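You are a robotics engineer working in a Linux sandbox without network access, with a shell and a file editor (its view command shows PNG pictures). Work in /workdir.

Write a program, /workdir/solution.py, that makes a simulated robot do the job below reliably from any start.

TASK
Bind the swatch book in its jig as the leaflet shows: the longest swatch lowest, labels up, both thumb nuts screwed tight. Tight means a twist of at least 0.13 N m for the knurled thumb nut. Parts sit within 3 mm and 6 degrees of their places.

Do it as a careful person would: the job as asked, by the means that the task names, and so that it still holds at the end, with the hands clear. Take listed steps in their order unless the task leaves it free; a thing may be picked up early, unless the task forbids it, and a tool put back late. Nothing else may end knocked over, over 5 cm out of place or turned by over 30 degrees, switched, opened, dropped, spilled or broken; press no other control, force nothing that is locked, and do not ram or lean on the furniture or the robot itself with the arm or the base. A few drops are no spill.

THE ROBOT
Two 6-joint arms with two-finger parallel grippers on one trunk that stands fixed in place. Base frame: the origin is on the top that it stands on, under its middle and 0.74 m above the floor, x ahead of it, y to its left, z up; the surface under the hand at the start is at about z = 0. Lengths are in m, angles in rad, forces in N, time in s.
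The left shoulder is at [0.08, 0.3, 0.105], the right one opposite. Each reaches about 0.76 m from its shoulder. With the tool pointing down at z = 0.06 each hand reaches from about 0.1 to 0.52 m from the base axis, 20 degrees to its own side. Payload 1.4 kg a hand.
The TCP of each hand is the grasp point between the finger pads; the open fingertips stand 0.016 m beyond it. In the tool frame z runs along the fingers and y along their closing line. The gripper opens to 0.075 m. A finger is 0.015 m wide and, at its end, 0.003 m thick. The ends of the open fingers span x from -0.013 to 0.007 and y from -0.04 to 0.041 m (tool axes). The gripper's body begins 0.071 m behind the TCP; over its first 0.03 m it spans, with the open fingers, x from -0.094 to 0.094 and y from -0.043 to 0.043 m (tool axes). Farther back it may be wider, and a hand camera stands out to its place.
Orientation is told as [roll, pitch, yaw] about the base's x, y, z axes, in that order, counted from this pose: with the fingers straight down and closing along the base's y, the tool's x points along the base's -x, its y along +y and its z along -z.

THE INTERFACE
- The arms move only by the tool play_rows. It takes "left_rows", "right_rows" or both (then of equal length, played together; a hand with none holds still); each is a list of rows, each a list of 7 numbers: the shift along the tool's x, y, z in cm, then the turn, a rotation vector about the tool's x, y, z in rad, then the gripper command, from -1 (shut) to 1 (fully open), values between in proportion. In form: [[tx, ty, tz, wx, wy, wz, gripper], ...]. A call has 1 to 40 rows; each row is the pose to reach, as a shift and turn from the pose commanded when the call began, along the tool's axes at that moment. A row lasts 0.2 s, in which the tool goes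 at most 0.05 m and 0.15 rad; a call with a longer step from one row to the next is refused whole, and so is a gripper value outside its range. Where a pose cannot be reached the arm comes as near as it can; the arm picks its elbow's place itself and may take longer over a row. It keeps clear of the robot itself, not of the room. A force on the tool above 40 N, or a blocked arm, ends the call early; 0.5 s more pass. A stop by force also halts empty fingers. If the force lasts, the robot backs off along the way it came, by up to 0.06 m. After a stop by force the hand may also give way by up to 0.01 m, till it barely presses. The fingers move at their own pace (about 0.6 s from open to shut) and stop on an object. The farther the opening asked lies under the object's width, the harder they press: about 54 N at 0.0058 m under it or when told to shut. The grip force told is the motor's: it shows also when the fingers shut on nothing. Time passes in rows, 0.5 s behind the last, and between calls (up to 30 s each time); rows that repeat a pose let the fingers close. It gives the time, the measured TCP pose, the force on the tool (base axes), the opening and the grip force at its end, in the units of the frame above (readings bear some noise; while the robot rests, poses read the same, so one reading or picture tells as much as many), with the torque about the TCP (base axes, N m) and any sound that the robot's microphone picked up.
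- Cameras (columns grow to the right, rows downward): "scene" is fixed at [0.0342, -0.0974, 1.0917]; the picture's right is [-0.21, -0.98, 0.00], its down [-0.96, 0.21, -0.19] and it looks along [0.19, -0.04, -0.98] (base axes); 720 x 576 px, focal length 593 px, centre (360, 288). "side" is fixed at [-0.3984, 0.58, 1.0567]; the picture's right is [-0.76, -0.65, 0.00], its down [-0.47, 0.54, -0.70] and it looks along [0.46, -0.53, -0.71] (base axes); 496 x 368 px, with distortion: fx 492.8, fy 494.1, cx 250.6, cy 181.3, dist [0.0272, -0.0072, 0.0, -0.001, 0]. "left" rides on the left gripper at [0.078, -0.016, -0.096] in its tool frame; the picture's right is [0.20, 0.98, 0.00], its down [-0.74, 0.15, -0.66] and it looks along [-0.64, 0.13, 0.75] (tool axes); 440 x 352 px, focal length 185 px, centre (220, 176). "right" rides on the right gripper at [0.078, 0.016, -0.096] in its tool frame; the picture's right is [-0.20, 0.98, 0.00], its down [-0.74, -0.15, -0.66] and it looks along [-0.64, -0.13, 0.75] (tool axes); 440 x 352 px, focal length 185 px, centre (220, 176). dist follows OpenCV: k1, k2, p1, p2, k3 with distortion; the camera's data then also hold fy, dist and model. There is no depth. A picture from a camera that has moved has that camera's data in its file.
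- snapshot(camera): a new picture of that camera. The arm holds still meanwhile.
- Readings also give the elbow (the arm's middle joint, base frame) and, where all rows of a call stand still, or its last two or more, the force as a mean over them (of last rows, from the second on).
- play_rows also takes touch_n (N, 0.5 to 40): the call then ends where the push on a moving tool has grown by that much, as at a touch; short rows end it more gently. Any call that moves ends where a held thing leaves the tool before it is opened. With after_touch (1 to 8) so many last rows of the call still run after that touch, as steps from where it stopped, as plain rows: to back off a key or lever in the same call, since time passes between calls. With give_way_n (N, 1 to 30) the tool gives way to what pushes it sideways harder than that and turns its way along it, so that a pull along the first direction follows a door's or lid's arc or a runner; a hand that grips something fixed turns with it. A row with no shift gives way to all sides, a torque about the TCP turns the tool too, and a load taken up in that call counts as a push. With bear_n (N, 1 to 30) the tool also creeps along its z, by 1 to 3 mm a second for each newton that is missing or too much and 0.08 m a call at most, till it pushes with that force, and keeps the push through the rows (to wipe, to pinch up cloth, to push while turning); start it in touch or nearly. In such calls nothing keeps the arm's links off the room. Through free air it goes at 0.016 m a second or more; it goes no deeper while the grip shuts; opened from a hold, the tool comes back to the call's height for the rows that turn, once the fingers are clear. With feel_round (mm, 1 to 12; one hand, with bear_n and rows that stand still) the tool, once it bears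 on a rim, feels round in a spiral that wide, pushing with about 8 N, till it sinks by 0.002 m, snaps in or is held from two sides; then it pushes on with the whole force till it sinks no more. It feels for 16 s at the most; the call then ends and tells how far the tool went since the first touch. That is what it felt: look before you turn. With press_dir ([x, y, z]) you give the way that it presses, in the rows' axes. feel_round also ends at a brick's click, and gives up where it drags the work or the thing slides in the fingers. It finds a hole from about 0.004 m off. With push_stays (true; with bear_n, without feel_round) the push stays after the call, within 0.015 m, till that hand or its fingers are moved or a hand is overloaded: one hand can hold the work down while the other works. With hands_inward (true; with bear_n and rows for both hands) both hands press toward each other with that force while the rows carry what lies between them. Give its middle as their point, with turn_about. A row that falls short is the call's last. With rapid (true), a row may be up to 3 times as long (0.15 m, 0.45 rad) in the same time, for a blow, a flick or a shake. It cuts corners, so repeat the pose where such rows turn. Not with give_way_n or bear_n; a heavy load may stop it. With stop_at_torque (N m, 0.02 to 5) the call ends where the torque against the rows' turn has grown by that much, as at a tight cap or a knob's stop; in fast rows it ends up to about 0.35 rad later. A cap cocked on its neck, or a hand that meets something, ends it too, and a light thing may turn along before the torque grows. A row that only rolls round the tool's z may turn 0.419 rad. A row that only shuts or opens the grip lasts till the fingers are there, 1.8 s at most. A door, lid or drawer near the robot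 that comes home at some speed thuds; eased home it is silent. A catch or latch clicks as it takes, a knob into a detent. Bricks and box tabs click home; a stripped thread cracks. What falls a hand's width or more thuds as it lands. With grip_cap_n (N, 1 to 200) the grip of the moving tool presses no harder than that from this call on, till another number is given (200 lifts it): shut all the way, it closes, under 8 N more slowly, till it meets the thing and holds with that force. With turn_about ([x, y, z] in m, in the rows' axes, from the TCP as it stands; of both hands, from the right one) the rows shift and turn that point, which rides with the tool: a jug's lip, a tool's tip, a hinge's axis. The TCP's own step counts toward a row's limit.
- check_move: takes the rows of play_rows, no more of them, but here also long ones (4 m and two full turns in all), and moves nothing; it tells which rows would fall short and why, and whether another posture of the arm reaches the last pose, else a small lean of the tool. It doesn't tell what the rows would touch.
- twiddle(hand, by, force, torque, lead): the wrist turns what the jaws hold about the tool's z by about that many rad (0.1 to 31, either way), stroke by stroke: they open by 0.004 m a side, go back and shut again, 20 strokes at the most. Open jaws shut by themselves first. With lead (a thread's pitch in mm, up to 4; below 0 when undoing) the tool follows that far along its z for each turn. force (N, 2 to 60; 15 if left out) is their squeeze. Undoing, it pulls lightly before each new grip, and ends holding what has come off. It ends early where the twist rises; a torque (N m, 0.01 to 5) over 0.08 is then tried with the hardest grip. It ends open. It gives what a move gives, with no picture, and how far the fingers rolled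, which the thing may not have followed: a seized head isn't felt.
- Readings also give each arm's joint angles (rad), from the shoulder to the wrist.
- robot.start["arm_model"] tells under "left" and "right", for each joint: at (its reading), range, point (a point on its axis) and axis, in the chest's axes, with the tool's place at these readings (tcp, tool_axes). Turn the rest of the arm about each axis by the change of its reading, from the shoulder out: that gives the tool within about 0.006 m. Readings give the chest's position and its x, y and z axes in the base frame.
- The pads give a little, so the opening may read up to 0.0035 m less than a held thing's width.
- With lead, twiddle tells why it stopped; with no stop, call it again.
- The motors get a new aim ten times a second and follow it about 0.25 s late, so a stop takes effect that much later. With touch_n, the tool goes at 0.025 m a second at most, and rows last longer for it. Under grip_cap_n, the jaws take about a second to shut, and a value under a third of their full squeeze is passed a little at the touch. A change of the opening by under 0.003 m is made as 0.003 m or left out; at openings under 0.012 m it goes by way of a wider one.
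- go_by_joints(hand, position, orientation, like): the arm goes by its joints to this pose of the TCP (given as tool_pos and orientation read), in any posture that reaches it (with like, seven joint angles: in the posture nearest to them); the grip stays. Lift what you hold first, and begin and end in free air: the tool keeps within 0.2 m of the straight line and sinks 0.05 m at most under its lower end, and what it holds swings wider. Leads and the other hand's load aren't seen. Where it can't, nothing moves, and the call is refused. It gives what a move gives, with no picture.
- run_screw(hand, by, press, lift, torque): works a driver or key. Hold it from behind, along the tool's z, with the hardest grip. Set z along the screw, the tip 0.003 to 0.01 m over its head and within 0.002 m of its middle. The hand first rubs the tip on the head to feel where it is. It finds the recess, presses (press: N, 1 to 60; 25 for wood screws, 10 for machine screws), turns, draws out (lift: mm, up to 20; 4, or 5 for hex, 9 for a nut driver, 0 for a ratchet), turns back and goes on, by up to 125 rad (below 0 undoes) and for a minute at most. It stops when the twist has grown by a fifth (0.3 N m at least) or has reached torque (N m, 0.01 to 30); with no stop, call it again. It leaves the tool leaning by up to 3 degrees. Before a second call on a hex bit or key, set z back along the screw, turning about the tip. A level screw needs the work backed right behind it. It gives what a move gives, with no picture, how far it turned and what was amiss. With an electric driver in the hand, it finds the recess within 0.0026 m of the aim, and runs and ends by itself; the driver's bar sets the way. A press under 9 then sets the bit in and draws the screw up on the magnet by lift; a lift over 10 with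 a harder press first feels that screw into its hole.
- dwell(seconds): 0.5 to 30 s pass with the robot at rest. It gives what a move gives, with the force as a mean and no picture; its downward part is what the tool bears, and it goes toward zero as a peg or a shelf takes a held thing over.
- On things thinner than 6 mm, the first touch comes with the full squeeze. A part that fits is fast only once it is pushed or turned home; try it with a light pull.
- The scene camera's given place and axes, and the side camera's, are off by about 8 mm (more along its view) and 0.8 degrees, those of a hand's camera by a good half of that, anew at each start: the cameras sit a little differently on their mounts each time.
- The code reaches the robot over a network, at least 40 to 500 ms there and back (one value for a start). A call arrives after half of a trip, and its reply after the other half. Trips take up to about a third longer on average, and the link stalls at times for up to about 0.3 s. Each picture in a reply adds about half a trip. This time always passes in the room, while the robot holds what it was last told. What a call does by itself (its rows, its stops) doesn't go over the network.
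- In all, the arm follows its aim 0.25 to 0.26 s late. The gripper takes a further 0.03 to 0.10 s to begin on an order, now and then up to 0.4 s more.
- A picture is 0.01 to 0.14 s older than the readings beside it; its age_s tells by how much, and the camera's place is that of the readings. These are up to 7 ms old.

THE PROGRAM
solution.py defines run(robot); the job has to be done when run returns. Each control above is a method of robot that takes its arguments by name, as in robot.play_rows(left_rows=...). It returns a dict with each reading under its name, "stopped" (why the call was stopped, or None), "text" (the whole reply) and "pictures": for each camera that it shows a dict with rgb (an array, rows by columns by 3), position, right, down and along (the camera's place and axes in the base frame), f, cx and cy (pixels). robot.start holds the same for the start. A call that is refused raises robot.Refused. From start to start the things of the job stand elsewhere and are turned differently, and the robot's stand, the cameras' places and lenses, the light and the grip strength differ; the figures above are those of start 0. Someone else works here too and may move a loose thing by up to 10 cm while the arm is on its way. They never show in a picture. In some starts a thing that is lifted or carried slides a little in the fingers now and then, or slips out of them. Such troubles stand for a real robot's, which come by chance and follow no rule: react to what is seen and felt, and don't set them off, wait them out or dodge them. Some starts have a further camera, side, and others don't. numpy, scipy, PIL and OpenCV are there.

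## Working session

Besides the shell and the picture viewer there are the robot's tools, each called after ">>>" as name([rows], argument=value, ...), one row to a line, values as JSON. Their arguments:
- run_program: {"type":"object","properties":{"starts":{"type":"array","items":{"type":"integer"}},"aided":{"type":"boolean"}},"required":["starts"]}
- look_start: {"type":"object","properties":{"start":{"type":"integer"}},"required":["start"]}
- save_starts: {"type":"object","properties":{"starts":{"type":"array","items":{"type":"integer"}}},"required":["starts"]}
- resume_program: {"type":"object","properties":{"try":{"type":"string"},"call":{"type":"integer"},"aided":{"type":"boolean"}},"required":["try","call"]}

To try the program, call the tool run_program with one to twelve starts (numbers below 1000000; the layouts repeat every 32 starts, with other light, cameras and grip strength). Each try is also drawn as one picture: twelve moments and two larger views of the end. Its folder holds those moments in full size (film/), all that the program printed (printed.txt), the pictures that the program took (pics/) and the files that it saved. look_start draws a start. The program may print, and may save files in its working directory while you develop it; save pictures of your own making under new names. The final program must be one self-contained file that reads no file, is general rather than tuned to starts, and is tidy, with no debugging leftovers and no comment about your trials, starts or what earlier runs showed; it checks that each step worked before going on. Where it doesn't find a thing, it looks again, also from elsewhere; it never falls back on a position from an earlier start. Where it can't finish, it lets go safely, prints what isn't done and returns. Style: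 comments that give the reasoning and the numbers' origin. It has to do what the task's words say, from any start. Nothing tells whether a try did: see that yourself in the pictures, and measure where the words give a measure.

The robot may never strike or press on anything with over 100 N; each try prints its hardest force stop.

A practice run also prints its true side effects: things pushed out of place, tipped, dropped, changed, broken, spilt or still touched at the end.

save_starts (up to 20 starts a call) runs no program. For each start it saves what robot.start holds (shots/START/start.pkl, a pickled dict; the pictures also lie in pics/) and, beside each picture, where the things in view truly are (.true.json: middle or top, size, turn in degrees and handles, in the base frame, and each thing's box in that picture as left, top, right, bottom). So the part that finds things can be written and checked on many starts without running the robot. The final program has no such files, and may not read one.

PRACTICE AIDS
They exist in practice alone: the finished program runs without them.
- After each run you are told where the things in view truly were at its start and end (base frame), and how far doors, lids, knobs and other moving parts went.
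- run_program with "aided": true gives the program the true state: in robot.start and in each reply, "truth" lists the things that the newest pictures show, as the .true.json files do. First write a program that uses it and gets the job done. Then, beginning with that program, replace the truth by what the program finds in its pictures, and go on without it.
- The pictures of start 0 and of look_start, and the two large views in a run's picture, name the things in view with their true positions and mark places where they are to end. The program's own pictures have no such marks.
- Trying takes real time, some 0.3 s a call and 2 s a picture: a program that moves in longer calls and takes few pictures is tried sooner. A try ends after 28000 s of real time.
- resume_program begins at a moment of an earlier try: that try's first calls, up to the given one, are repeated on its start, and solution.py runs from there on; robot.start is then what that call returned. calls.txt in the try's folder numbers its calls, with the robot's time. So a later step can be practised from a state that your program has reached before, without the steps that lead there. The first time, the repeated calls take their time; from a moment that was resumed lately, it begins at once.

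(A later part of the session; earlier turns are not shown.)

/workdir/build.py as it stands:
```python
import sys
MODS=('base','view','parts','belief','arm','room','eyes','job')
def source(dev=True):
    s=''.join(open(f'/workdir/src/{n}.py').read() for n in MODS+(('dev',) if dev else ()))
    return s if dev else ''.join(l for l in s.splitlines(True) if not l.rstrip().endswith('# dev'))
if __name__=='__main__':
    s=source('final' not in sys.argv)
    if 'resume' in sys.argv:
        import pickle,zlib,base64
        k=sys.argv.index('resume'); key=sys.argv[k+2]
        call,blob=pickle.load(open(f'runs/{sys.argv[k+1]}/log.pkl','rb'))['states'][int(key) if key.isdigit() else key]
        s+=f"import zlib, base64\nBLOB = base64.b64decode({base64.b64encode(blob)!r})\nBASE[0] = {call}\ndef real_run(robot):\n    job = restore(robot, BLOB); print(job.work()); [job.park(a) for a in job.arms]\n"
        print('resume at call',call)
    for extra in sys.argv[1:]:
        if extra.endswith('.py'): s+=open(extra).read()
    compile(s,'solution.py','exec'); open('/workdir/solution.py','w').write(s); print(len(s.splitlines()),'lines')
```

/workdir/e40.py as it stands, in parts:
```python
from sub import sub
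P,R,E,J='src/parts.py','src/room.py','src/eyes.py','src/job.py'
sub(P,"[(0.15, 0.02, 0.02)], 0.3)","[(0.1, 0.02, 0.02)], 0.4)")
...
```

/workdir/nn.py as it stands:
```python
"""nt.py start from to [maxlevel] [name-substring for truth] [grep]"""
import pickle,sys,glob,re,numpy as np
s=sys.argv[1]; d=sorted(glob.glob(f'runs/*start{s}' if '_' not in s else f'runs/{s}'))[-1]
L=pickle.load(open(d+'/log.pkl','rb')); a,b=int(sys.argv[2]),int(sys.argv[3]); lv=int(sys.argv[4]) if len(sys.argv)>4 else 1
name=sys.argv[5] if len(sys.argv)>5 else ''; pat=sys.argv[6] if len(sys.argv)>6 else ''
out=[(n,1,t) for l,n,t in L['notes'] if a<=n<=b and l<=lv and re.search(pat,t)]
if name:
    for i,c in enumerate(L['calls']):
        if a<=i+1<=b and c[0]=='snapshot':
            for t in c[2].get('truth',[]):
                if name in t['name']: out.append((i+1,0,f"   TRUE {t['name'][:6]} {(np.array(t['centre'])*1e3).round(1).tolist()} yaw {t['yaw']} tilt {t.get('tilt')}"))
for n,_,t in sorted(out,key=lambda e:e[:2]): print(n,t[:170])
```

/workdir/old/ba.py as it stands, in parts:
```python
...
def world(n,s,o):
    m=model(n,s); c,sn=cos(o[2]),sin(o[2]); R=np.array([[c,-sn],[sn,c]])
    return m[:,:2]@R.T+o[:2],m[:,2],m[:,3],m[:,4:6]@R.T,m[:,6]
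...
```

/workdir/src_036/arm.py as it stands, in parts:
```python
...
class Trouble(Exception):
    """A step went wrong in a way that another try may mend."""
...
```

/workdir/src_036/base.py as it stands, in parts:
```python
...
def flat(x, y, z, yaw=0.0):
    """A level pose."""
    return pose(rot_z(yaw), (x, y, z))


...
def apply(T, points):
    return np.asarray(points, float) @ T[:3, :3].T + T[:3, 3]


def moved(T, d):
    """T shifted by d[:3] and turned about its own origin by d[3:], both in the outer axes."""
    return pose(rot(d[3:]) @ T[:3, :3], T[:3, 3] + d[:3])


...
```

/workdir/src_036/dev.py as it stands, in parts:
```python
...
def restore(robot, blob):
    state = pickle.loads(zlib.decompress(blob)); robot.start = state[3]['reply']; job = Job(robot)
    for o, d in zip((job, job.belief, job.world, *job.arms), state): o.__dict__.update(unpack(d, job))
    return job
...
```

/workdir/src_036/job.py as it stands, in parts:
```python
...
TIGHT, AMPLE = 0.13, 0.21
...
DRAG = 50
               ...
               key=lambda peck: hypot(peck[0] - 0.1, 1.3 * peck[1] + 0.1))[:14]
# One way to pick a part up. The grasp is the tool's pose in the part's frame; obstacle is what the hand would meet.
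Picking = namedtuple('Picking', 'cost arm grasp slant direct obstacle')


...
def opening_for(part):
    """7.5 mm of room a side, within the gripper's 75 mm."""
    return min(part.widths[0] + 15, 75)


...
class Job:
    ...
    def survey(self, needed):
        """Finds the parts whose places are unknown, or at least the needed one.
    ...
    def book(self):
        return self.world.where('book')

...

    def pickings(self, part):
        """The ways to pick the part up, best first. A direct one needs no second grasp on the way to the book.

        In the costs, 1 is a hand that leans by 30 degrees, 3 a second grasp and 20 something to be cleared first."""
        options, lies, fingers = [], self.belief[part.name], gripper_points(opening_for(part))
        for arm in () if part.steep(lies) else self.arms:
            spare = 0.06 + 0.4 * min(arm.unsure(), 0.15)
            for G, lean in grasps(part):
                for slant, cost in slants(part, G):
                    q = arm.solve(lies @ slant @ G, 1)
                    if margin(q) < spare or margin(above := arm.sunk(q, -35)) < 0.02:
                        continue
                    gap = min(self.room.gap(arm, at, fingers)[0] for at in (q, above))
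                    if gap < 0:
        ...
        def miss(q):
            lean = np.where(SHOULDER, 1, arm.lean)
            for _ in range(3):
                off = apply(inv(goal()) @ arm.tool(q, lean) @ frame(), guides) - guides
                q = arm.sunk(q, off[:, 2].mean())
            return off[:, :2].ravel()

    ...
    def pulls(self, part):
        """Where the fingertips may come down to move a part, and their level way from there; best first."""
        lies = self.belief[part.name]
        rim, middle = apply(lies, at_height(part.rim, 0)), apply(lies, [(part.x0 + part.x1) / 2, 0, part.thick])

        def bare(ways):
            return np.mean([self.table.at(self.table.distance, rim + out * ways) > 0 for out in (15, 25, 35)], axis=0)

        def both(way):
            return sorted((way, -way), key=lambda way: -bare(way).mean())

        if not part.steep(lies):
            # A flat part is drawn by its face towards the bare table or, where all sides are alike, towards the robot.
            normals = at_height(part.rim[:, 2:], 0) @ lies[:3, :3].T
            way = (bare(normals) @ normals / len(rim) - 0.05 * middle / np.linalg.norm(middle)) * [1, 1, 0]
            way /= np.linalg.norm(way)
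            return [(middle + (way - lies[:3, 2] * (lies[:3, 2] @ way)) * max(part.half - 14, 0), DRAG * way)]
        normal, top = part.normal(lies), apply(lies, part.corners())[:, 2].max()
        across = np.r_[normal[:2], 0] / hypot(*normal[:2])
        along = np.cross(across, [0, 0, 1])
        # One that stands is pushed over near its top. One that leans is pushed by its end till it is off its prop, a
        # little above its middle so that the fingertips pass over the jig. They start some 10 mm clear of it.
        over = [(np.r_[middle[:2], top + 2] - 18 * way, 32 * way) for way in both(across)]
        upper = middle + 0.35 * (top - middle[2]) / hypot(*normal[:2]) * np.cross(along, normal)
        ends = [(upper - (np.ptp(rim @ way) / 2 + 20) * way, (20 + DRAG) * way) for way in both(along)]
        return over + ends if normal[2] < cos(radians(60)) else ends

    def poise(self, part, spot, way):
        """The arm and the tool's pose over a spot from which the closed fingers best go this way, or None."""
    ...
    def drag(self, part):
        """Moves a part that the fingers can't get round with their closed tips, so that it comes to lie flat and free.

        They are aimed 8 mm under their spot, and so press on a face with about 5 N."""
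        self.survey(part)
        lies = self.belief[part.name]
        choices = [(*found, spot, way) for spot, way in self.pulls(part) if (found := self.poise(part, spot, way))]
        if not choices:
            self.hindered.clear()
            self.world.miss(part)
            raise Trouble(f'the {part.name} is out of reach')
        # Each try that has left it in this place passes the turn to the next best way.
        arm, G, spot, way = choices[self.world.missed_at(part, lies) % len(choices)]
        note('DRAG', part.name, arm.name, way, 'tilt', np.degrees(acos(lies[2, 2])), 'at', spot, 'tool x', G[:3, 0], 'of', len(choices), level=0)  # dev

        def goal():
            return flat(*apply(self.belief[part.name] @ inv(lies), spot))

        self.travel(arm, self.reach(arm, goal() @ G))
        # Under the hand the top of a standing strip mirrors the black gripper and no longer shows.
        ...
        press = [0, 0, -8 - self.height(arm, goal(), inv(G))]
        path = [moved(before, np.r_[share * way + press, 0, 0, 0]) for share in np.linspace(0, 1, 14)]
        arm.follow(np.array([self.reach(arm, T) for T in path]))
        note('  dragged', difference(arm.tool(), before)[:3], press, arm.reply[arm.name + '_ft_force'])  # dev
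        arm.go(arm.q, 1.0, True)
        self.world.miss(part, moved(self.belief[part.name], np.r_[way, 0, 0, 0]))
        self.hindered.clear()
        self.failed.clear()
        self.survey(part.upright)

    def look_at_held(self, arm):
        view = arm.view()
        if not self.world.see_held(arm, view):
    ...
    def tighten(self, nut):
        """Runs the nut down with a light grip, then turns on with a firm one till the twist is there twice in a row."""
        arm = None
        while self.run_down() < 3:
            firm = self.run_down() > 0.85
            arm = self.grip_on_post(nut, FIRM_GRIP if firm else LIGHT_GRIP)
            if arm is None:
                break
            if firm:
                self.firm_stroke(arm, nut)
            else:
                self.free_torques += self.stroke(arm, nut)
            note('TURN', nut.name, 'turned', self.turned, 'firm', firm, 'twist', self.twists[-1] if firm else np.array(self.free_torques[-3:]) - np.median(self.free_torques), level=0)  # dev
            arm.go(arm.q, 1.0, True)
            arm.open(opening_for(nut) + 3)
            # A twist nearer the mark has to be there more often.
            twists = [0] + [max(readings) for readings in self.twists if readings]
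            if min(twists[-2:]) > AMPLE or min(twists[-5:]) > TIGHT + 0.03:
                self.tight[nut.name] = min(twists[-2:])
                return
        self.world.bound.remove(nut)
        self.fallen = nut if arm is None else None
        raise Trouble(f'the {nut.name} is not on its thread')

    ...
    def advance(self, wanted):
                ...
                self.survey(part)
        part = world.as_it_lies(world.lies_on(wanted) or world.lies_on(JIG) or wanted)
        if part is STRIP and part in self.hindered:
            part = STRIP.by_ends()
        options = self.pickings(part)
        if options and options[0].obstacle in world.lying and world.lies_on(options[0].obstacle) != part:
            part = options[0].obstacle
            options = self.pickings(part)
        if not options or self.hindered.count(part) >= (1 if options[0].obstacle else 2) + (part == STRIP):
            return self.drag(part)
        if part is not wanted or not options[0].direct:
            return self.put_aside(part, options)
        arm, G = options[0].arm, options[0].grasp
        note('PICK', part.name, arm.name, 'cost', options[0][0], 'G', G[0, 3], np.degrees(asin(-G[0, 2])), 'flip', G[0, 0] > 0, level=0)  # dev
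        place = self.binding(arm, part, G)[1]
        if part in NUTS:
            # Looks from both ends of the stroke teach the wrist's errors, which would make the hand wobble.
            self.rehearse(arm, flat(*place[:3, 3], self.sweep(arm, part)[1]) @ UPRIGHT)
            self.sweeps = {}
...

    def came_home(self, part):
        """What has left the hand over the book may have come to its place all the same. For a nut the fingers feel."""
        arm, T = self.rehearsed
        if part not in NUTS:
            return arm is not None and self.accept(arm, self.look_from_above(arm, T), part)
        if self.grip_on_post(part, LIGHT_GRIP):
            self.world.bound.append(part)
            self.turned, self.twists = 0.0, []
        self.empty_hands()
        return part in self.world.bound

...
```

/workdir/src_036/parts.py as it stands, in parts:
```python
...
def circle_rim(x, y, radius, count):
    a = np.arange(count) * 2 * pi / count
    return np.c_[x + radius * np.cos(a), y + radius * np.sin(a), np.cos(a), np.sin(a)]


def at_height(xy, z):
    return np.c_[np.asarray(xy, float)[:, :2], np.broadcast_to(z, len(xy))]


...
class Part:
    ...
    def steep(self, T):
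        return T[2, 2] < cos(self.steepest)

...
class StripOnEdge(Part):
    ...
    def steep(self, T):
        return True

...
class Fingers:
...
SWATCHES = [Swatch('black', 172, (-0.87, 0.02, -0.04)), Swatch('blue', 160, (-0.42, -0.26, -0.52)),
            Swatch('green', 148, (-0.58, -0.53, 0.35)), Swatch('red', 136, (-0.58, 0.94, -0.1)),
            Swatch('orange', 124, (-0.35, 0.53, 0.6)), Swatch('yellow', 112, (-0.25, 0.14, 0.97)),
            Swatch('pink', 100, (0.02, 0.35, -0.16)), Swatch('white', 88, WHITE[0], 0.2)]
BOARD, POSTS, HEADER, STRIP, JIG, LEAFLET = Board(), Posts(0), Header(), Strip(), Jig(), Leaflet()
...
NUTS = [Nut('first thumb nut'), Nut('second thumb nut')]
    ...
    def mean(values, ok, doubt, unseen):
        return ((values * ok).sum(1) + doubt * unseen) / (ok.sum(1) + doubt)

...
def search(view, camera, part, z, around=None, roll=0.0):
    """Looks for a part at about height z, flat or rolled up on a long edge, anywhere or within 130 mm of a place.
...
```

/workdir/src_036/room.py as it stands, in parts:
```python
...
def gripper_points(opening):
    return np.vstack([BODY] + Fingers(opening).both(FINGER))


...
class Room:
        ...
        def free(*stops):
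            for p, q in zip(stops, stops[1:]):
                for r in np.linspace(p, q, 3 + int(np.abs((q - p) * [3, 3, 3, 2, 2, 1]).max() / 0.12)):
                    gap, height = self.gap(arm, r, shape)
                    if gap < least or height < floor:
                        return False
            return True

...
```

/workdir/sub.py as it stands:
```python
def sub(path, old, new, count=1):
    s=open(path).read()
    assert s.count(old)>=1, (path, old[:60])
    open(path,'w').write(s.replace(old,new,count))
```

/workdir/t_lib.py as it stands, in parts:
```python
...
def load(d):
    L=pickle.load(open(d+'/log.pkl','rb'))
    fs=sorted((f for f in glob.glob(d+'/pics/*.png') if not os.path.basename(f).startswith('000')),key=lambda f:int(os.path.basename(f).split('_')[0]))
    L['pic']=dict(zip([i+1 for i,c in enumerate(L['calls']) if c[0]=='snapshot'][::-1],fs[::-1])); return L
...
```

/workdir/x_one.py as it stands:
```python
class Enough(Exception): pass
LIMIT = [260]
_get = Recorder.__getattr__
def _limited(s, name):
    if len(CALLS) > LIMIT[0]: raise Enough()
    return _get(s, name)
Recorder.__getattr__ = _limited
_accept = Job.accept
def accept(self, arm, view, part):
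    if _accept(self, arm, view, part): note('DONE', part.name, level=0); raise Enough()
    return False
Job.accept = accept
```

```bash
cd /workdir && python - <<'E'
from sub import sub
sub('src/job.py', """    def pickings(self, part):
        \"\"\"The ways to pick the part up, best first. A direct one needs no second grasp on the way to the book.
""", """    def pickings(self, part, shift=(0, 0, 0)):
        \"\"\"The ways to pick the part up, best first. A direct one needs no second grasp on the way to the book.
""")
sub('src/job.py', "options, lies, fingers = [], self.belief[part.name], gripper_points(opening_for(part))\n        for arm in () if",
 "options, lies, fingers = [], flat(*shift) @ self.belief[part.name], gripper_points(opening_for(part))\n        for arm in () if")
sub('src/job.py', """        if not part.steep(lies):
            # A flat part is drawn by its face towards the bare table or, where all sides are alike, towards the robot.
            normals = at_height(part.rim[:, 2:], 0) @ lies[:3, :3].T
            way = (bare(normals) @ normals / len(rim) - 0.05 * middle / np.linalg.norm(middle)) * [1, 1, 0]
            way /= np.linalg.norm(way)
            return [(middle + (way - lies[:3, 2] * (lies[:3, 2] @ way)) * max(part.half - 14, 0), DRAG * way)]
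""", """        def cost(way):
            \"\"\"Best is a way towards bare table and an easy grasp; while no grasp is in reach, one towards the book.\"\"\"
            # The part follows the fingertips by some three quarters of their way.
            shift, normals = 0.75 * DRAG * way, at_height(part.rim[:, 2:], 0) @ lies[:3, :3].T
            options, far = self.pickings(part, shift), np.linalg.norm(middle + shift - self.book()[:3, 3])
            return (options[0].cost if options else 30 + far / 4) - 100 * np.mean(bare(normals) * (normals @ way))

        if not part.steep(lies):
            # A flat part is drawn by its face.
            return [(middle + (way - lies[:3, 2] * (lies[:3, 2] @ way)) * max(part.half - 14, 0), DRAG * way)
                    for way in sorted(at_height(circle_rim(0, 0, 1, 12), 0), key=cost)[:4]]
""")
sub('src/job.py', """            # A twist nearer the mark has to be there more often.
            twists = [0] + [max(readings) for readings in self.twists if readings]
            if min(twists[-2:]) > AMPLE or min(twists[-5:]) > TIGHT + 0.03:
                self.tight[nut.name] = min(twists[-2:])
                return
""", """            # A twist nearer the mark has to be there more often.
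            twists = sorted([0] * 4 + [max(readings) for readings in self.twists if readings])
            if twists[-2] > AMPLE or twists[-4] > TIGHT + 0.03:
                self.tight[nut.name] = twists[-2]
                return
""")
sub('src/job.py', "then turns on with a firm one till the twist is there twice in a row.", "then turns on with a firm one till two strokes have met the twist.")
E
grep -n "def flat" -A3 src/base.py
cat > t_zone2.py <<'E'
from t_lib import *
import time
class R:
    Refused=Exception
def test(d,key,part,places):
    L=load(d); job=restore(R(),L['states'][key][1])
    if not job.world.last: job.world.last={}
    T0=job.belief[part.name]; mid=apply(T0,[(part.x0+part.x1)/2,0,0])
    for x,y in places:
        if x is not None: job.belief.mean[part.name]=moved(T0,np.r_[x-mid[0],y-mid[1],0,0,0,0])
        t=time.time(); P=job.pulls(part); t=time.time()-t
        print(d[5:],part.name,apply(job.belief[part.name],[(part.x0+part.x1)/2,0,0]),[(w[:2].round().tolist(),bool(job.poise(part,s,w))) for s,w in P],round(t,1))
test('runs/041_start1071','t517',SWATCHES[-1],[(None,None),(59,101),(85,128),(30,120),(40,-120),(60,-60),(690,0),(650,-300)])
E
python t_zone2.py; grep -lE "DRAG" runs/03[345]_*/notes.txt
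```

```text
56:def flat(x, y, z, yaw=0.0):
57-    """A level pose."""
58-    return pose(rot_z(yaw), (x, y, z))
59-
041_start1071 white swatch [87.02 96.27 -0.1 ] [([43.0, 25.0], True), ([50.0, 0.0], True), ([43.0, -25.0], True), ([25.0, 43.0], True)] 3.5
041_start1071 white swatch [ 59.  101.   -0.1] [([-50.0, 0.0], False), ([43.0, 25.0], True), ([50.0, 0.0], True), ([0.0, 50.0], True)] 2.9
041_start1071 white swatch [ 85.  128.   -0.1] [([43.0, 25.0], True), ([50.0, 0.0], True), ([25.0, 43.0], True), ([43.0, -25.0], True)] 2.9
041_start1071 white swatch [ 30.  120.   -0.1] [([-43.0, 25.0], True), ([-50.0, 0.0], True), ([-43.0, -25.0], False), ([-25.0, -43.0], False)] 3.0
041_start1071 white swatch [  40.  -120.    -0.1] [([-43.0, 25.0], False), ([-50.0, 0.0], True), ([50.0, 0.0], False), ([43.0, 25.0], False)] 2.9
041_start1071 white swatch [ 60.  -60.   -0.1] [([50.0, 0.0], True), ([43.0, -25.0], True), ([43.0, 25.0], True), ([25.0, -43.0], True)] 3.1
041_start1071 white swatch [690.    0.   -0.1] [([-43.0, -25.0], False), ([-50.0, 0.0], False), ([-25.0, -43.0], False), ([-43.0, 25.0], False)] 0.1
041_start1071 white swatch [ 650.  -300.    -0.1] [([-25.0, 43.0], True), ([-43.0, 25.0], True), ([0.0, 50.0], True), ([-50.0, 0.0], True)] 0.1
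runs/033_start1037/notes.txt
runs/035_start1036/notes.txt
runs/035_start1039/notes.txt
```

```bash
cd /workdir && python - <<'E'
from sub import sub
sub('src/job.py', """            \"\"\"Best is a way towards bare table and an easy grasp; while no grasp is in reach, one towards the book.\"\"\"
""", """            \"\"\"Best is a way towards bare table and an easy grasp; while there is none, one towards the book.\"\"\"
""")
sub('src/job.py', """            return (options[0].cost if options else 30 + far / 4) - 100 * np.mean(bare(normals) * (normals @ way))
""", """            picking = options[0].cost if options and options[0].cost < 15 else 15 + far / 4
            return picking - 100 * np.mean(bare(normals) * (normals @ way))
""")
E
python t_zone2.py; grep -E "DRAG" runs/033_start1037/notes.txt runs/035_start1036/notes.txt | cut -c1-200; grep -E "DRAG" runs/03[6-9]*/notes.txt | cut -c1-200
```

```text
041_start1071 white swatch [87.02 96.27 -0.1 ] [([43.0, 25.0], True), ([50.0, 0.0], True), ([43.0, -25.0], True), ([25.0, 43.0], True)] 3.3
041_start1071 white swatch [ 59.  101.   -0.1] [([0.0, 50.0], True), ([25.0, 43.0], True), ([-25.0, 43.0], True), ([43.0, 25.0], True)] 2.7
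041_start1071 white swatch [ 85.  128.   -0.1] [([43.0, 25.0], True), ([50.0, 0.0], True), ([25.0, 43.0], True), ([43.0, -25.0], True)] 2.8
041_start1071 white swatch [ 30.  120.   -0.1] [([-43.0, 25.0], True), ([-50.0, 0.0], True), ([-43.0, -25.0], False), ([-25.0, -43.0], False)] 3.0
041_start1071 white swatch [  40.  -120.    -0.1] [([50.0, 0.0], False), ([43.0, 25.0], False), ([43.0, -25.0], False), ([25.0, 43.0], False)] 2.8
041_start1071 white swatch [ 60.  -60.   -0.1] [([50.0, 0.0], True), ([43.0, -25.0], True), ([43.0, 25.0], True), ([25.0, -43.0], True)] 3.1
041_start1071 white swatch [690.    0.   -0.1] [([-43.0, -25.0], False), ([-50.0, 0.0], False), ([-25.0, -43.0], False), ([-43.0, 25.0], False)] 0.1
041_start1071 white swatch [ 650.  -300.    -0.1] [([-25.0, 43.0], True), ([-43.0, 25.0], True), ([0.0, 50.0], True), ([-50.0, 0.0], True)] 0.1
runs/033_start1037/notes.txt:0 519 DRAG header card right [-30.6 -39.6 0.00]
runs/033_start1037/notes.txt:0 552 DRAG header card right [-45.5 -20.6 0.00]
runs/035_start1036/notes.txt:0 548 DRAG binding strip right [45.7 20.3 -0.00]
runs/036_start1039/notes.txt:0 27 DRAG header card left [3.4 -49.9 -18.7] tilt 39.6 at [374.3 154.0 19.8] tool x [0.00 1.00 0.00]
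runs/036_start1039/notes.txt:0 83 DRAG header card left [1.75 -50.0 -21.4] tilt 49.6 at [374.5 155.8 22.8] tool x [0.00 1.00 0.00]
runs/036_start1039/notes.txt:0 175 DRAG header card left [1.76 -50.0 -21.7] tilt 50.2 at [374.5 156.3 23.1] tool x [0.00 1.00 0.00]
runs/036_start1039/notes.txt:0 431 DRAG header card left [-1.62 -50.0 -19.3] tilt 42.2 at [374.9 154.8 20.8] tool x [0.00 1.00 0.00]
runs/036_start1039/notes.txt:0 794 DRAG header card left [-0.85 -50.0 -17.0] tilt 36.2 at [375.3 155.5 22.2] tool x [0.00 1.00 0.00]
runs/036_start1039/notes.txt:0 1716 DRAG header card left [1.24 -50.0 -19.3] tilt 42.5 at [388.1 159.9 10.0] tool x [0.00 1.00 0.00]
runs/036_start1039/notes.txt:0 1726 DRAG header card left [1.06 -50.0 -21.7] tilt 50.5 at [370.1 151.0 8.8] tool x [0.00 1.00 0.00]
runs/036_start1039/notes.txt:0 1736 DRAG header card left [1.04 -50.0 -22.0] tilt 51.4 at [375.8 155.4 22.1] tool x [0.00 1.00 0.00]
runs/036_start1039/notes.txt:0 1824 DRAG header card left [0.77 -50.0 -22.2] tilt 51.5 at [375.6 156.9 23.4] tool x [0.00 1.00 0.00]
runs/037_start1039/notes.txt:0 17 DRAG header card left [69.9 4.3 -0.00] tilt 49.3 at [320.8 159.1 28.7] tool x [-0.87 -0.50 0.00] of 2
runs/037_start1039/notes.txt:0 47 DRAG header card left [6.5 -49.6 -0.00] tilt 19.5 at [376.3 133.7 7.2] tool x [-0.50 -0.87 0.00] of 1
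runs/037_start1039/notes.txt:0 96 DRAG header card left [1.14 -50.0 -0.00] tilt 18.6 at [375.6 128.1 5.7] tool x [-0.50 -0.87 0.00] of 1
runs/037_start1039/notes.txt:0 126 DRAG header card left [-7.2 -49.5 -0.00] tilt 13.0 at [372.0 120.1 5.9] tool x [-0.50 -0.87 0.00] of 1
runs/039_start1029/notes.txt:0 8 DRAG binding strip right [-29.7 12.0 0.00] tilt 0.00 at [417.0 -103.9 25.0] tool x [0.49 -0.85 0.17] of 4
```

```bash
cd /workdir && python - <<'E'
from sub import sub
sub('src/job.py', """            picking = options[0].cost if options and options[0].cost < 15 else 15 + far / 4
            return picking - 100 * np.mean(bare(normals) * (normals @ way))
""", """            costs = [option.cost for option in options if option.cost < 15 or option.obstacle]
            return min(costs, default=30 + far) - 100 * np.mean(bare(normals) * (normals @ way))
""")
sub('src/job.py', "while there is none, one towards the book.", "while none is in easy reach, one towards the book.")
sub('src/job.py', "Best is a way towards bare table and an easy grasp;", "Best is a way to bare table and a good grasp;")
E
cat >> t_zone2.py <<'E'
for d,p in (('runs/035_start1036',STRIP),('runs/033_start1037',HEADER)):
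    L=load(d); ks=[k for k in L['states'] if isinstance(k,str)]; print(ks)
    n=548 if p is STRIP else 519
    k=[k for k in ks if int(k[1:])<=n][-1]
    test(d,k,p,[(None,None)])
E
python t_zone2.py
```

```text
041_start1071 white swatch [87.02 96.27 -0.1 ] [([43.0, 25.0], True), ([50.0, 0.0], True), ([43.0, -25.0], True), ([25.0, 43.0], True)] 3.4
041_start1071 white swatch [ 59.  101.   -0.1] [([43.0, 25.0], True), ([25.0, 43.0], True), ([50.0, 0.0], True), ([0.0, 50.0], True)] 3.0
041_start1071 white swatch [ 85.  128.   -0.1] [([43.0, 25.0], True), ([50.0, 0.0], True), ([25.0, 43.0], True), ([43.0, -25.0], True)] 3.1
041_start1071 white swatch [ 30.  120.   -0.1] [([-43.0, 25.0], True), ([-50.0, 0.0], True), ([-43.0, -25.0], False), ([-25.0, -43.0], False)] 3.0
041_start1071 white swatch [  40.  -120.    -0.1] [([-50.0, 0.0], True), ([43.0, 25.0], False), ([50.0, 0.0], False), ([25.0, 43.0], False)] 2.9
041_start1071 white swatch [ 60.  -60.   -0.1] [([43.0, 25.0], True), ([50.0, 0.0], True), ([25.0, 43.0], False), ([43.0, -25.0], True)] 1.8
041_start1071 white swatch [690.    0.   -0.1] [([-50.0, 0.0], False), ([-43.0, 25.0], False), ([-43.0, -25.0], False), ([-25.0, 43.0], False)] 0.0
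041_start1071 white swatch [ 650.  -300.    -0.1] [([-25.0, 43.0], True), ([-43.0, 25.0], True), ([0.0, 50.0], True), ([-50.0, 0.0], True)] 0.1
['t431', 't448', 't461', 't471', 't475', 't500', 't526', 't554', 't565', 't591', 't626', 't652', 't670', 't693', 't728', 't754', 't780', 't800', 't817', 't834']
035_start1036 binding strip [   0.86 -403.14    7.  ] [([-0.0, -50.0], True), ([25.0, -43.0], True), ([43.0, -25.0], True), ([-43.0, -25.0], True)] 0.5
['t407', 't495', 't515', 't548', 't639', 't676']
033_start1037 header card [ 341.35 -164.8    10.98] [([-25.0, -43.0], True), ([25.0, -43.0], True), ([-0.0, -50.0], True), ([43.0, -25.0], True)] 2.7
```

```bash
cd /workdir && python build.py && python t_lint.py && python build.py resume 041_start1071 t331 x_one.py
```

```text
2604 lines
unused [('run', 2493)]
local unused probes 382 {'poses'}
local unused steep 455 {'T'}
local unused probes 461 {'poses'}
local unused outline 615 {'eye'}
undefined {'refusal'}
2507 lines; over 120: 0 max 120
no docstring: []
resume at call 331
2621 lines
```

>>> resume_program(try="041_start1071", call=331, aided=true)

```text
start 1071: the program ran to its end; ended at 1093 s after 231 calls; force stops 0; side effects: none; picture: runs/042_start1071/film.png
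truly, at the start (base frame, m): back board middle [0.404, 0.42, 0.025], turned 171.0 degrees; black swatch card middle [0.263, -0.098, 0.014], turned -84.0 degrees; blue swatch card middle [0.263, 0.405, 0.014], turned -90.0 degrees; green swatch card middle [0.263, 0.575, 0.014], turned -90.0 degrees; red swatch card middle [0.246, 0.071, 0.014], turned -84.0 degrees; orange swatch card middle [0.263, 0.49, 0.014], turned -90.0 degrees; yellow swatch card middle [0.272, -0.183, 0.014], turned -84.0 degrees; pink swatch card middle [0.263, 0.32, 0.014], turned -90.0 degrees; white swatch card middle [0.127, 0.143, 0.002], turned -177.0 degrees; header card middle [0.403, 0.068, 0.014], turned -94.0 degrees; binding strip middle [0.396, -0.012, 0.014], turned -94.0 degrees; knurled thumb nut middle [0.038, -0.108, 0.007], turned -130.0 degrees; knurled thumb nut middle [0.439, -0.276, 0.007], turned 119.0 degrees; binding leaflet middle [0.588, 0.274, 0.133], turned -85.0 degrees; folded blue t-shirt middle [0.605, -0.26, 0.031], turned 3.0 degrees; ribbed rest middle [0.263, 0.445, 0.006], turned -90.0 degrees
truly, at the end (base frame, m): back board middle [0.3, 0.199, 0.035], turned -90.0 degrees; black swatch card middle [0.291, 0.199, 0.016], turned -90.0 degrees; blue swatch card middle [0.296, 0.199, 0.02], turned -90.0 degrees; green swatch card middle [0.302, 0.2, 0.024], turned -90.0 degrees; red swatch card middle [0.309, 0.199, 0.028], turned -90.0 degrees; orange swatch card middle [0.314, 0.2, 0.032], turned -90.0 degrees; yellow swatch card middle [0.321, 0.199, 0.036], turned -90.0 degrees; pink swatch card middle [0.328, 0.2, 0.04], turned -90.0 degrees; white swatch card middle [0.333, 0.199, 0.044], turned -89.0 degrees; header card middle [0.403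, 0.068, 0.014], turned -94.0 degrees; binding strip middle [0.396, -0.012, 0.014], turned -94.0 degrees; knurled thumb nut middle [0.038, -0.108, 0.007], turned -130.0 degrees; knurled thumb nut middle [0.439, -0.276, 0.007], turned 119.0 degrees; ribbed rest middle [0.4, 0.033, 0.006], turned -94.0 degrees; ribbed rest middle [0.263, 0.445, 0.006], turned -90.0 degrees; ribbed rest middle [0.258, -0.054, 0.006], turned -84.0 degrees
calls 231 troubles 7 ["'DONE', part.name, level=0); raise Enough()\n                                                                         ^^^^^^^^^^^^^^\n<run_path>.Enough\n"]
```

```bash
cd /workdir; python nn.py 042_start1071 0 231 1 white | grep -v "trim\|find jig\|jig True\|posts\|enter" | cut -c1-200 | head -150
```

```text
6    TRUE white  [59.0, 101.0, 2.0] yaw 175.0 tilt 0
6 scene scene white swatch 0.90 [60.5 90.7 7.0] -1.66 Swatch 0.00
7    TRUE white  [59.0, 101.0, 2.0] yaw 175.0 tilt 0
7 DRAG white swatch right [43.3 -25.0 0.00] tilt 3.2 at [73.9 90.6 2.7] tool x [-0.87 0.00 0.50] of 4
15    TRUE white  [59.0, 101.0, 2.0] yaw 175.0 tilt 0
15   find white swatch score 0.83 agree 1.00 1.00 off [-0.92 -2.3 4.7 1.79 -2.2 0.49]
15   find white swatch score 0.83 agree 1.00 1.00 off [-1.00 -2.3 4.6 3.0 -3.6 0.48]
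15   ink 0.16 0.02
20   dragged [42.2 -21.2 -0.60] [0.00 0.00 -10.2] [-7.3 -6.5 1.40]
27    TRUE white  [92.0, 85.0, 2.0] yaw 174.0 tilt 0
27 scene scene white swatch 0.94 [92.3 74.6 7.0] -1.68 Swatch 0
27 PICK white swatch left cost 7.6 G -20.0 -42.0 flip False
33    TRUE white  [92.0, 85.0, 2.0] yaw 174.0 tilt 0
35    TRUE white  [92.0, 85.0, 2.0] yaw 174.0 tilt 0
40    TRUE white  [92.0, 85.0, 2.0] yaw 174.0 tilt 0
40   find white swatch score 0.36 agree 0.00 0.11 off [3.1 3.7 6.5 -2.4 0.89 9.9]
40   find white swatch score 0.33 agree 0.00 0.24 off [2.00 4.5 3.4 -2.1 -7.6 6.5]
40 TROUBLE the white swatch is not where it was
45    TRUE white  [92.0, 85.0, 2.0] yaw 174.0 tilt 0
45 scene scene white swatch 0.84 [92.2 74.5 7.0] -1.68 Swatch 0
45 PICK white swatch left cost 10.6 G -20.0 -42.0 flip False
53    TRUE white  [92.0, 85.0, 2.0] yaw 174.0 tilt 0
53   find white swatch score 0.74 agree 0.44 1.00 off [0.83 -1.12 2.5 6.4 -1.01 -0.25]
53   find white swatch score 0.74 agree 0.49 1.00 off [0.84 -1.18 2.4 6.7 -1.09 0.02]
53   ink None 0.01
54 SHORT left [-2.5 3.6 -37.2 0.08 0.00 0.02] True
55 TROUBLE the left arm was stopped: it fell far short of its aim
55 PICK white swatch left cost 30.8 G -8.0 -42.0 flip False
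60    TRUE white  [92.0, 85.0, 2.0] yaw 174.0 tilt 0
62    TRUE white  [92.0, 85.0, 2.0] yaw 174.0 tilt 0
67    TRUE white  [92.0, 85.0, 2.0] yaw 174.0 tilt 0
67   find white swatch score 0.77 agree 0.97 0.97 off [1.69 1.00 -0.30 1.01 -0.52 0.44]
67   find white swatch score 0.77 agree 0.97 0.97 off [1.71 1.01 -0.32 1.06 -0.53 0.44]
67   ink None 0.01
68 SHORT left [3.4 0.13 -27.3 0.01 -0.01 0.00] True
70    TRUE white  [92.0, 85.0, 2.0] yaw 174.0 tilt 0
70   find white swatch score 0.78 agree 0.90 0.90 off [0.06 0.57 -0.07 0.51 -0.33 0.44]
70   find white swatch score 0.78 agree 0.90 0.90 off [0.07 0.57 -0.08 0.53 -0.34 0.43]
70   ink None 0.00
71 SHORT left [1.34 7.1 -46.3 0.09 0.02 0.00] True
72 TROUBLE the left arm was stopped: it fell far short of its aim
72 PICK white swatch left cost 33.9 G -8.0 -42.0 flip False
77    TRUE white  [92.0, 85.0, 2.0] yaw 174.0 tilt 0
77   find white swatch score 0.75 agree 1.00 1.00 off [1.05 0.27 -0.42 0.55 0.13 -0.15]
77   find white swatch score 0.75 agree 1.00 1.00 off [1.09 0.27 -0.43 0.61 0.16 -0.14]
77   ink None 0.01
78 SHORT left [2.1 -1.04 -26.8 -0.00 -0.01 -0.00] True
80    TRUE white  [92.0, 85.0, 2.0] yaw 174.0 tilt 0
80   find white swatch score 0.78 agree 0.98 0.98 off [0.11 -1.11 0.10 -0.23 -0.00 -0.05]
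80   find white swatch score 0.78 agree 0.98 0.98 off [0.11 -1.11 0.10 -0.26 0.00 -0.05]
80   ink None 0.00
81 SHORT left [-7.1 5.9 -46.5 0.09 0.05 -0.01] True
82 TROUBLE the left arm was stopped: it fell far short of its aim
82 PICK white swatch left cost 36.1 G -20.0 -42.0 flip False
87    TRUE white  [92.0, 85.0, 2.0] yaw 174.0 tilt 0
89    TRUE white  [92.0, 85.0, 2.0] yaw 174.0 tilt 0
96    TRUE white  [92.0, 85.0, 2.0] yaw 174.0 tilt 0
96   find white swatch score 0.51 agree 0.00 0.29 off [10.4 -5.5 23.2 -47.1 74.8 -15.5]
96 TROUBLE the white swatch is not where it was
102    TRUE white  [92.0, 85.0, 2.0] yaw 174.0 tilt 0
102 scene scene white swatch 0.79 [92.1 74.4 7.0] -1.68 Swatch 0.00
102 PICK white swatch left cost 19.4 G -20.0 -42.0 flip False
110    TRUE white  [92.0, 85.0, 2.0] yaw 174.0 tilt 0
110   find white swatch score 0.57 agree 1.00 1.00 off [-0.26 -0.19 0.51 5.4 -0.66 -2.2]
110   find white swatch score 0.63 agree 1.00 1.00 off [-0.17 -0.85 1.05 6.7 1.14 -0.20]
110   ink None 0.02
111 SHORT left [-2.8 3.0 -40.7 0.09 0.01 0.01] True
112 TROUBLE the left arm was stopped: it fell far short of its aim
112 PICK white swatch left cost 22.6 G -20.0 -42.0 flip False
117    TRUE white  [92.0, 85.0, 2.0] yaw 174.0 tilt 0
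117   find white swatch score 0.57 agree 0.00 0.45 off [14.0 -3.2 24.1 -49.8 52.5 4.3]
117 TROUBLE the white swatch is not where it was
123    TRUE white  [92.0, 85.0, 2.0] yaw 174.0 tilt 0
123 scene scene white swatch 0.77 [92.0 74.5 7.0] -1.68 Swatch 0.00
123 PICK white swatch left cost 25.1 G -52.1 -10.0 flip False
129    TRUE white  [92.0, 85.0, 2.0] yaw 174.0 tilt 0
131    TRUE white  [92.0, 85.0, 2.0] yaw 174.0 tilt 0
136    TRUE white  [92.0, 85.0, 2.0] yaw 174.0 tilt 0
136   find white swatch score 0.80 agree 0.88 0.86 off [0.99 -0.06 1.94 6.3 -0.27 0.46]
136   find white swatch score 0.80 agree 0.88 0.85 off [1.15 -0.03 1.75 7.3 -0.36 0.48]
136   ink 0.14 0.01
138    TRUE white  [92.0, 85.0, 2.0] yaw 174.0 tilt 0
138   find white swatch score 0.83 agree 0.89 0.89 off [-0.03 -0.08 -0.37 2.0 0.09 0.60]
138   find white swatch score 0.83 agree 0.90 0.90 off [0.04 -0.07 -0.43 2.3 0.03 0.60]
138   ink 0.18 None
139 SHORT left [-1.95 14.0 -25.5 0.11 0.01 0.02] True
141    TRUE white  [92.0, 85.0, 2.0] yaw 174.0 tilt 0
141   find white swatch score 0.77 agree 0.91 0.86 off [0.75 0.19 -0.25 1.15 -0.63 -0.15]
141   find white swatch score 0.77 agree 0.91 0.86 off [0.80 0.19 -0.30 1.29 -0.67 -0.14]
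141   ink 0.28 None
142 SHORT left [-1.93 12.4 -19.8 0.08 0.00 0.02] True
144 SHORT left [0.62 0.33 -0.56 -0.00 -0.00 0.00] True
146 SHORT left [0.42 0.28 -0.51 -0.00 -0.00 0.00] True
148 SHORT left [0.36 0.28 -0.51 -0.00 -0.00 0.00] True
150 SHORT left [0.37 0.31 -0.53 -0.00 -0.00 0.00] True
152 SHORT left [0.41 0.50 -0.44 -0.00 -0.00 0.00] True
154 SHORT left [0.42 0.51 -0.48 -0.00 -0.00 0.00] True
156 SHORT left [0.52 0.51 -0.48 -0.00 -0.00 0.00] True
158 SHORT left [0.86 0.54 -0.47 -0.00 -0.00 0.01] True
160 SHORT left [0.56 0.49 -0.43 -0.00 -0.00 0.00] True
162    TRUE white  [92.0, 85.0, 2.0] yaw 174.0 tilt 0
162   find white swatch score 0.71 agree 0.90 0.86 off [0.53 0.06 -0.57 0.61 -0.58 -0.00]
162   find white swatch score 0.71 agree 0.90 0.86 off [0.58 0.06 -0.63 0.89 -0.58 0.00]
162   ink 0.23 None
163 SHORT left [-1.38 11.3 -16.9 0.06 -0.00 0.02] True
165 SHORT left [0.61 0.57 -0.50 -0.00 -0.00 0.00] True
167 SHORT left [0.62 0.56 -0.50 -0.00 -0.00 0.00] True
169 SHORT left [0.69 0.56 -0.44 -0.00 -0.00 0.01] True
171 SHORT left [0.36 0.46 -0.43 -0.00 -0.00 0.00] True
173 SHORT left [0.21 0.34 -0.39 -0.00 -0.00 0.00] True
175 SHORT left [0.44 0.53 -0.45 -0.00 -0.00 0.00] True
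177 SHORT left [0.82 0.60 -0.49 -0.00 -0.00 0.01] True
179 SHORT left [-0.07 0.11 -0.51 -0.00 -0.00 0.00] True
181 SHORT left [0.58 0.26 -0.47 -0.00 -0.00 0.01] True
183    TRUE white  [92.0, 85.0, 2.0] yaw 174.0 tilt 0
183   find white swatch score 0.69 agree 0.89 0.89 off [0.25 0.14 -0.32 0.51 -0.21 0.06]
183   find white swatch score 0.69 agree 0.89 0.89 off [0.28 0.14 -0.35 0.64 -0.23 0.07]
183   ink 0.22 None
184 SHORT left [0.03 0.15 -0.47 -0.00 -0.00 0.00] True
186 SHORT left [0.26 0.23 -0.48 -0.00 -0.00 0.01] True
188 SHORT left [0.21 0.19 -0.52 -0.00 -0.00 0.01] True
190 SHORT left [0.30 0.25 -0.48 -0.00 -0.00 0.01] True
192 SHORT left [0.36 0.26 -0.53 -0.00 -0.00 0.01] True
194 SHORT left [0.53 0.28 -0.53 -0.00 -0.00 0.01] True
196 SHORT left [0.27 0.15 -0.48 -0.00 -0.00 0.01] True
198 SHORT left [0.27 0.29 -0.43 -0.00 -0.00 0.01] True
200 SHORT left [0.92 0.42 -0.46 -0.00 -0.00 0.01] True
202 SHORT left [1.43 0.42 -0.25 -0.00 -0.00 0.01] True
204    TRUE white  [92.0, 85.0, 2.0] yaw 174.0 tilt 0
204   find white swatch score 0.71 agree 0.91 0.91 off [0.30 0.19 -0.36 0.60 -0.15 0.22]
204   find white swatch score 0.71 agree 0.91 0.91 off [0.32 0.20 -0.37 0.72 -0.17 0.23]
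204   ink 0.20 None
206   down, short 2.0
207   shut 53.0 20.7
208    TRUE white  [95.0, 84.0, 2.0] yaw 173.0 tilt 0
208   find white swatch score 0.58 agree 0.80 0.79 off [1.92 -0.56 -0.62 -0.16 -0.33 -1.31]
208   held [-46.4 -0.64 24.6] [0.29 16.0 0.91] 6.5
213    TRUE white  [331.0, 201.0, 64.0] yaw -90.0 tilt 0
213   find white swatch score 0.49 agree 0.76 0.76 off [0.85 0.06 -0.56 -0.19 -0.19 -0.47]
213   held [-46.6 -0.65 24.8] [0.40 16.1 1.08] 1.59
221    TRUE white  [333.0, 199.0, 71.0] yaw -90.0 tilt 2
221   find white swatch score 0.55 agree 0.80 0.80 off [0.17 -0.04 0.14 -0.58 0.26 0.02]
221   held [-46.7 -0.66 24.7] [0.60 16.2 1.07] 1.59
224    TRUE white  [332.0, 199.0, 54.0] yaw -90.0 tilt 1
224   find white swatch score 0.57 agree 0.95 0.39 off [-0.04 0.03 0.51 0.01 -1.00 -0.25]
224   held [-46.8 -0.65 24.5] [0.58 15.6 1.20] 8.0
226 PUT white swatch [0.83 0.33 -0.75 -0.16 0.03 0.79]
231    TRUE white  [333.0, 199.0, 44.0] yaw -89.0 tilt 0
231   find white swatch score 0.73 agree 0.81 0.81 off [1.39 0.53 -0.08 -0.20 -0.29 1.15]
231   in place white swatch off [1.39 0.53 -0.08 -0.20 -0.29 1.15]
```

```bash
cd /workdir && python - <<'E'
from sub import sub
sub('src/job.py', "- 100 * np.mean(bare(normals) * (normals @ way))", "- 50 * np.mean(bare(normals) * (normals @ way))")
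sub('src/job.py', "if option.cost < 15 or option.obstacle]", "if not option.strained()]")
sub('src/job.py', """# One way to pick a part up. The grasp is the tool's pose in the part's frame; obstacle is what the hand would meet.
Picking = namedtuple('Picking', 'cost arm grasp slant direct obstacle')
""", """

class Picking(namedtuple('Picking', 'cost arm grasp slant direct obstacle')):
    \"\"\"One way to pick a part up. The grasp is the tool's pose in the part's frame, the obstacle what it would meet.\"\"\"

    def strained(self):
        \"\"\"Whether it is a last resort, at the very limit of what the arm can do.\"\"\"
        return self.cost > 10 and not self.obstacle
""")
sub('src/job.py', """        \"\"\"Moves a part that the fingers can't get round with their closed tips, so that it comes to lie flat and free.

        They are aimed 8 mm under their spot, and so press on a face with about 5 N.\"\"\"
        self.survey(part)
        lies = self.belief[part.name]
        choices = [(*found, spot, way) for spot, way in self.pulls(part) if (found := self.poise(part, spot, way))]
        if not choices:
            self.hindered.clear()
            self.world.miss(part)
            raise Trouble(f'the {part.name} is out of reach')
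""", """        \"\"\"Moves a part that the fingers can't get round with their closed tips, so that it comes to lie flat and free.

        They are aimed 8 mm under their spot, and so press on a face with about 5 N. Tells whether they got to it.\"\"\"
        self.survey(part)
        lies = self.belief[part.name]
        choices = [(*found, spot, way) for spot, way in self.pulls(part) if (found := self.poise(part, spot, way))]
        if not choices:
            return False
""")
sub('src/job.py', """        self.survey(part.upright)

""", """        self.survey(part.upright)
        return True

""")
sub('src/job.py', """        if not options or self.hindered.count(part) >= (1 if options[0].obstacle else 2) + (part == STRIP):
            return self.drag(part)
""", """        if self.stuck(part, options) and self.drag(part):
            return None
        if not options:
            world.miss(part)
            raise Trouble(f'the {part.name} is out of reach')
""")
sub('src/job.py', """    def came_home(self, part):""", """    def stuck(self, part, options):
        \"\"\"Whether picking the part up where it lies has no good prospect. The strip has one more try, by its ends.\"\"\"
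        if not options or options[0].strained() and self.failed and part not in NUTS:
            return True
        return self.hindered.count(part) >= (1 if options[0].obstacle else 2) + (part == STRIP)

    def came_home(self, part):""")
E
python t_zone2.py; grep -hE "^0 [0-9]+ PICK" runs/03[345]_*/notes.txt runs/041*/notes.txt | python -c "
import sys,re
c=[(float(re.search(r'cost ([\d.]+)',l)[1]),l.strip()[:90]) for l in sys.stdin]
print(len(c)); [print(x) for x in sorted(c)[-30:]]"
```

```text
041_start1071 white swatch [87.02 96.27 -0.1 ] [([43.0, 25.0], True), ([50.0, 0.0], True), ([43.0, -25.0], True), ([25.0, 43.0], True)] 3.4
041_start1071 white swatch [ 59.  101.   -0.1] [([43.0, 25.0], True), ([50.0, 0.0], True), ([25.0, 43.0], True), ([43.0, -25.0], True)] 2.9
041_start1071 white swatch [ 85.  128.   -0.1] [([43.0, 25.0], True), ([50.0, 0.0], True), ([43.0, -25.0], True), ([25.0, 43.0], True)] 3.1
041_start1071 white swatch [ 30.  120.   -0.1] [([-43.0, 25.0], True), ([-50.0, 0.0], True), ([-43.0, -25.0], False), ([-25.0, -43.0], False)] 3.1
041_start1071 white swatch [  40.  -120.    -0.1] [([-50.0, 0.0], True), ([43.0, 25.0], False), ([25.0, 43.0], False), ([50.0, 0.0], False)] 2.9
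041_start1071 white swatch [ 60.  -60.   -0.1] [([43.0, 25.0], True), ([50.0, 0.0], True), ([25.0, 43.0], False), ([43.0, -25.0], True)] 3.1
041_start1071 white swatch [690.    0.   -0.1] [([-50.0, 0.0], False), ([-43.0, 25.0], False), ([-43.0, -25.0], False), ([-25.0, 43.0], False)] 0.1
041_start1071 white swatch [ 650.  -300.    -0.1] [([-25.0, 43.0], True), ([-43.0, 25.0], True), ([0.0, 50.0], True), ([-50.0, 0.0], True)] 0.1
['t431', 't448', 't461', 't471', 't475', 't500', 't526', 't554', 't565', 't591', 't626', 't652', 't670', 't693', 't728', 't754', 't780', 't800', 't817', 't834']
035_start1036 binding strip [   0.86 -403.14    7.  ] [([-0.0, -50.0], True), ([25.0, -43.0], True), ([43.0, -25.0], True), ([-43.0, -25.0], True)] 0.5
['t407', 't495', 't515', 't548', 't639', 't676']
033_start1037 header card [ 341.35 -164.8    10.98] [([-25.0, -43.0], True), ([43.0, -25.0], True), ([-43.0, -25.0], True), ([25.0, -43.0], True)] 4.2Traceback (most recent call last):
  File "<string>", line 3, in <module>
    c=[(float(re.search(r'cost ([\d.]+)',l)[1]),l.strip()[:90]) for l in sys.stdin]
              ~~~~~~~~~~~~~~~~~~~~~~~~~~~~~^^^
TypeError: 'NoneType' object is not subscriptable
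```

```bash
cd /workdir && grep -E "^0 [0-9]+ PICK" runs/03[345]_*/notes.txt runs/041*/notes.txt | python -c "
import sys,re
c=[(float(re.search(r'cost (-?[\d.]+)',l)[1]),l.strip()[5:130]) for l in sys.stdin if re.search(r'cost (-?[\d.]+)',l)]
print(len(c)); [print(x) for x in sorted(c)[-28:]]"
```

```text
762
(5.1, '033_start1038/notes.txt:0 461 PICK first thumb nut right cost 5.1 G -8.0 42.0 slant False tip False spot [380.0 40.0 -0.52]')
(5.1, '035_start1039/notes.txt:0 1465 PICK header card right cost 5.1 G 4.1 20.0 slant False tip False spot [120.0 100.0 -1.05]')
(5.1, '035_start1049/notes.txt:0 504 PICK header card right cost 5.1 G 14.1 10.0 slant False tip False spot [360.0 40.0 2.6]')
(5.1, '041_start1070/notes.txt:0 630 PICK second thumb nut right cost 5.1 G -8.0 42.0 slant False tip False spot [380.0 40.0 -0.52]')
(5.2, '033_start1028/notes.txt:0 346 PICK white swatch right cost 5.2 G -45.9 20.0 slant False tip False spot [120.0 100.0 -0.79]')
(5.3, '035_start1046/notes.txt:0 23 PICK back board left cost 5.3 G -34.0 30.0 slant False tip False spot [340.0 40.0 1.57]')
(5.3, '041_start1028/notes.txt:0 378 PICK white swatch right cost 5.3 G -45.9 20.0 slant False tip False spot [120.0 100.0 -0.79]')
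(5.4, '035_start1028/notes.txt:0 351 PICK white swatch right cost 5.4 G -45.9 20.0 slant False tip False spot [120.0 100.0 -0.52]')
(5.6, '033_start1032/notes.txt:0 516 PICK first thumb nut right cost 5.6 G -6.0 30.0 slant True tip False spot [340.0 -60.0 0.00]')
(6.0, '035_start1039/notes.txt:0 1121 PICK header card left cost 6.0 G -2.1 -10.0 flip False')
(6.1, '041_start1036/notes.txt:0 629 PICK first thumb nut right cost 6.1 G 6.0 30.0 slant True tip False spot [320.0 140.0 -0.79]')
(6.2, '035_start1039/notes.txt:0 1627 PICK header card right cost 6.2 G 6.0 30.0 slant False tip False spot [120.0 100.0 -1.05]')
(6.2, '035_start1051/notes.txt:0 811 PICK second thumb nut left cost 6.2 G 2.1 10.0 slant False tip False spot [360.0 340.0 1.83]')
(6.2, '035_start1051/notes.txt:0 961 PICK second thumb nut left cost 6.2 G 2.1 10.0 slant False tip False spot [360.0 340.0 2.1]')
(7.6, '035_start1039/notes.txt:0 1353 PICK header card right cost 7.6 G -8.0 42.0 slant False tip False spot [420.0 -100.0 1.31]')
(8.1, '035_start1051/notes.txt:0 1094 PICK second thumb nut left cost 8.1 G 0.00 10.0 slant False tip False spot [360.0 340.0 0.00]')
(20.0, '041_start1049/notes.txt:0 359 PICK white swatch right cost 20.0 G 0.00 -0.00 flip False')
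(25.0, '035_start1036/notes.txt:0 559 PICK binding strip right cost 25.0 G -6.0 30.0 slant False tip False spot [340.0 140.0 -0.26]')
(25.1, '035_start1036/notes.txt:0 418 PICK binding strip left cost 25.1 G 0.00 -0.00 flip False')
(25.1, '035_start1036/notes.txt:0 774 PICK binding strip left cost 25.1 G -6.0 30.0 slant False tip False spot [360.0 140.0 0.52]')
(25.1, '035_start1043/notes.txt:0 417 PICK binding strip left cost 25.1 G 0.00 -0.00 flip False')
(25.3, '033_start1029/notes.txt:0 578 PICK binding strip right cost 25.3 G 0.00 -0.00 flip False')
(25.3, '034_start1053/notes.txt:0 197 PICK red swatch left cost 25.3 G 0.00 -0.00 flip False')
(26.5, '033_start1037/notes.txt:0 502 PICK header card right cost 26.5 G -14.1 -10.0 flip False')
(27.7, '035_start1036/notes.txt:0 435 PICK binding strip left cost 27.7 G -2.1 -10.0 flip False')
(28.4, '033_start1029/notes.txt:0 618 PICK binding strip left cost 28.4 G 0.00 0.00 slant False tip False spot [340.0 160.0 0.79]')
(28.5, '035_start1036/notes.txt:0 585 PICK binding strip right cost 28.5 G -6.0 30.0 slant False tip False spot [340.0 140.0 -0.26]')
(28.7, '035_start1036/notes.txt:0 455 PICK binding strip right cost 28.7 G 0.00 0.00 slant False tip False spot [320.0 120.0 -0.26]')
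```

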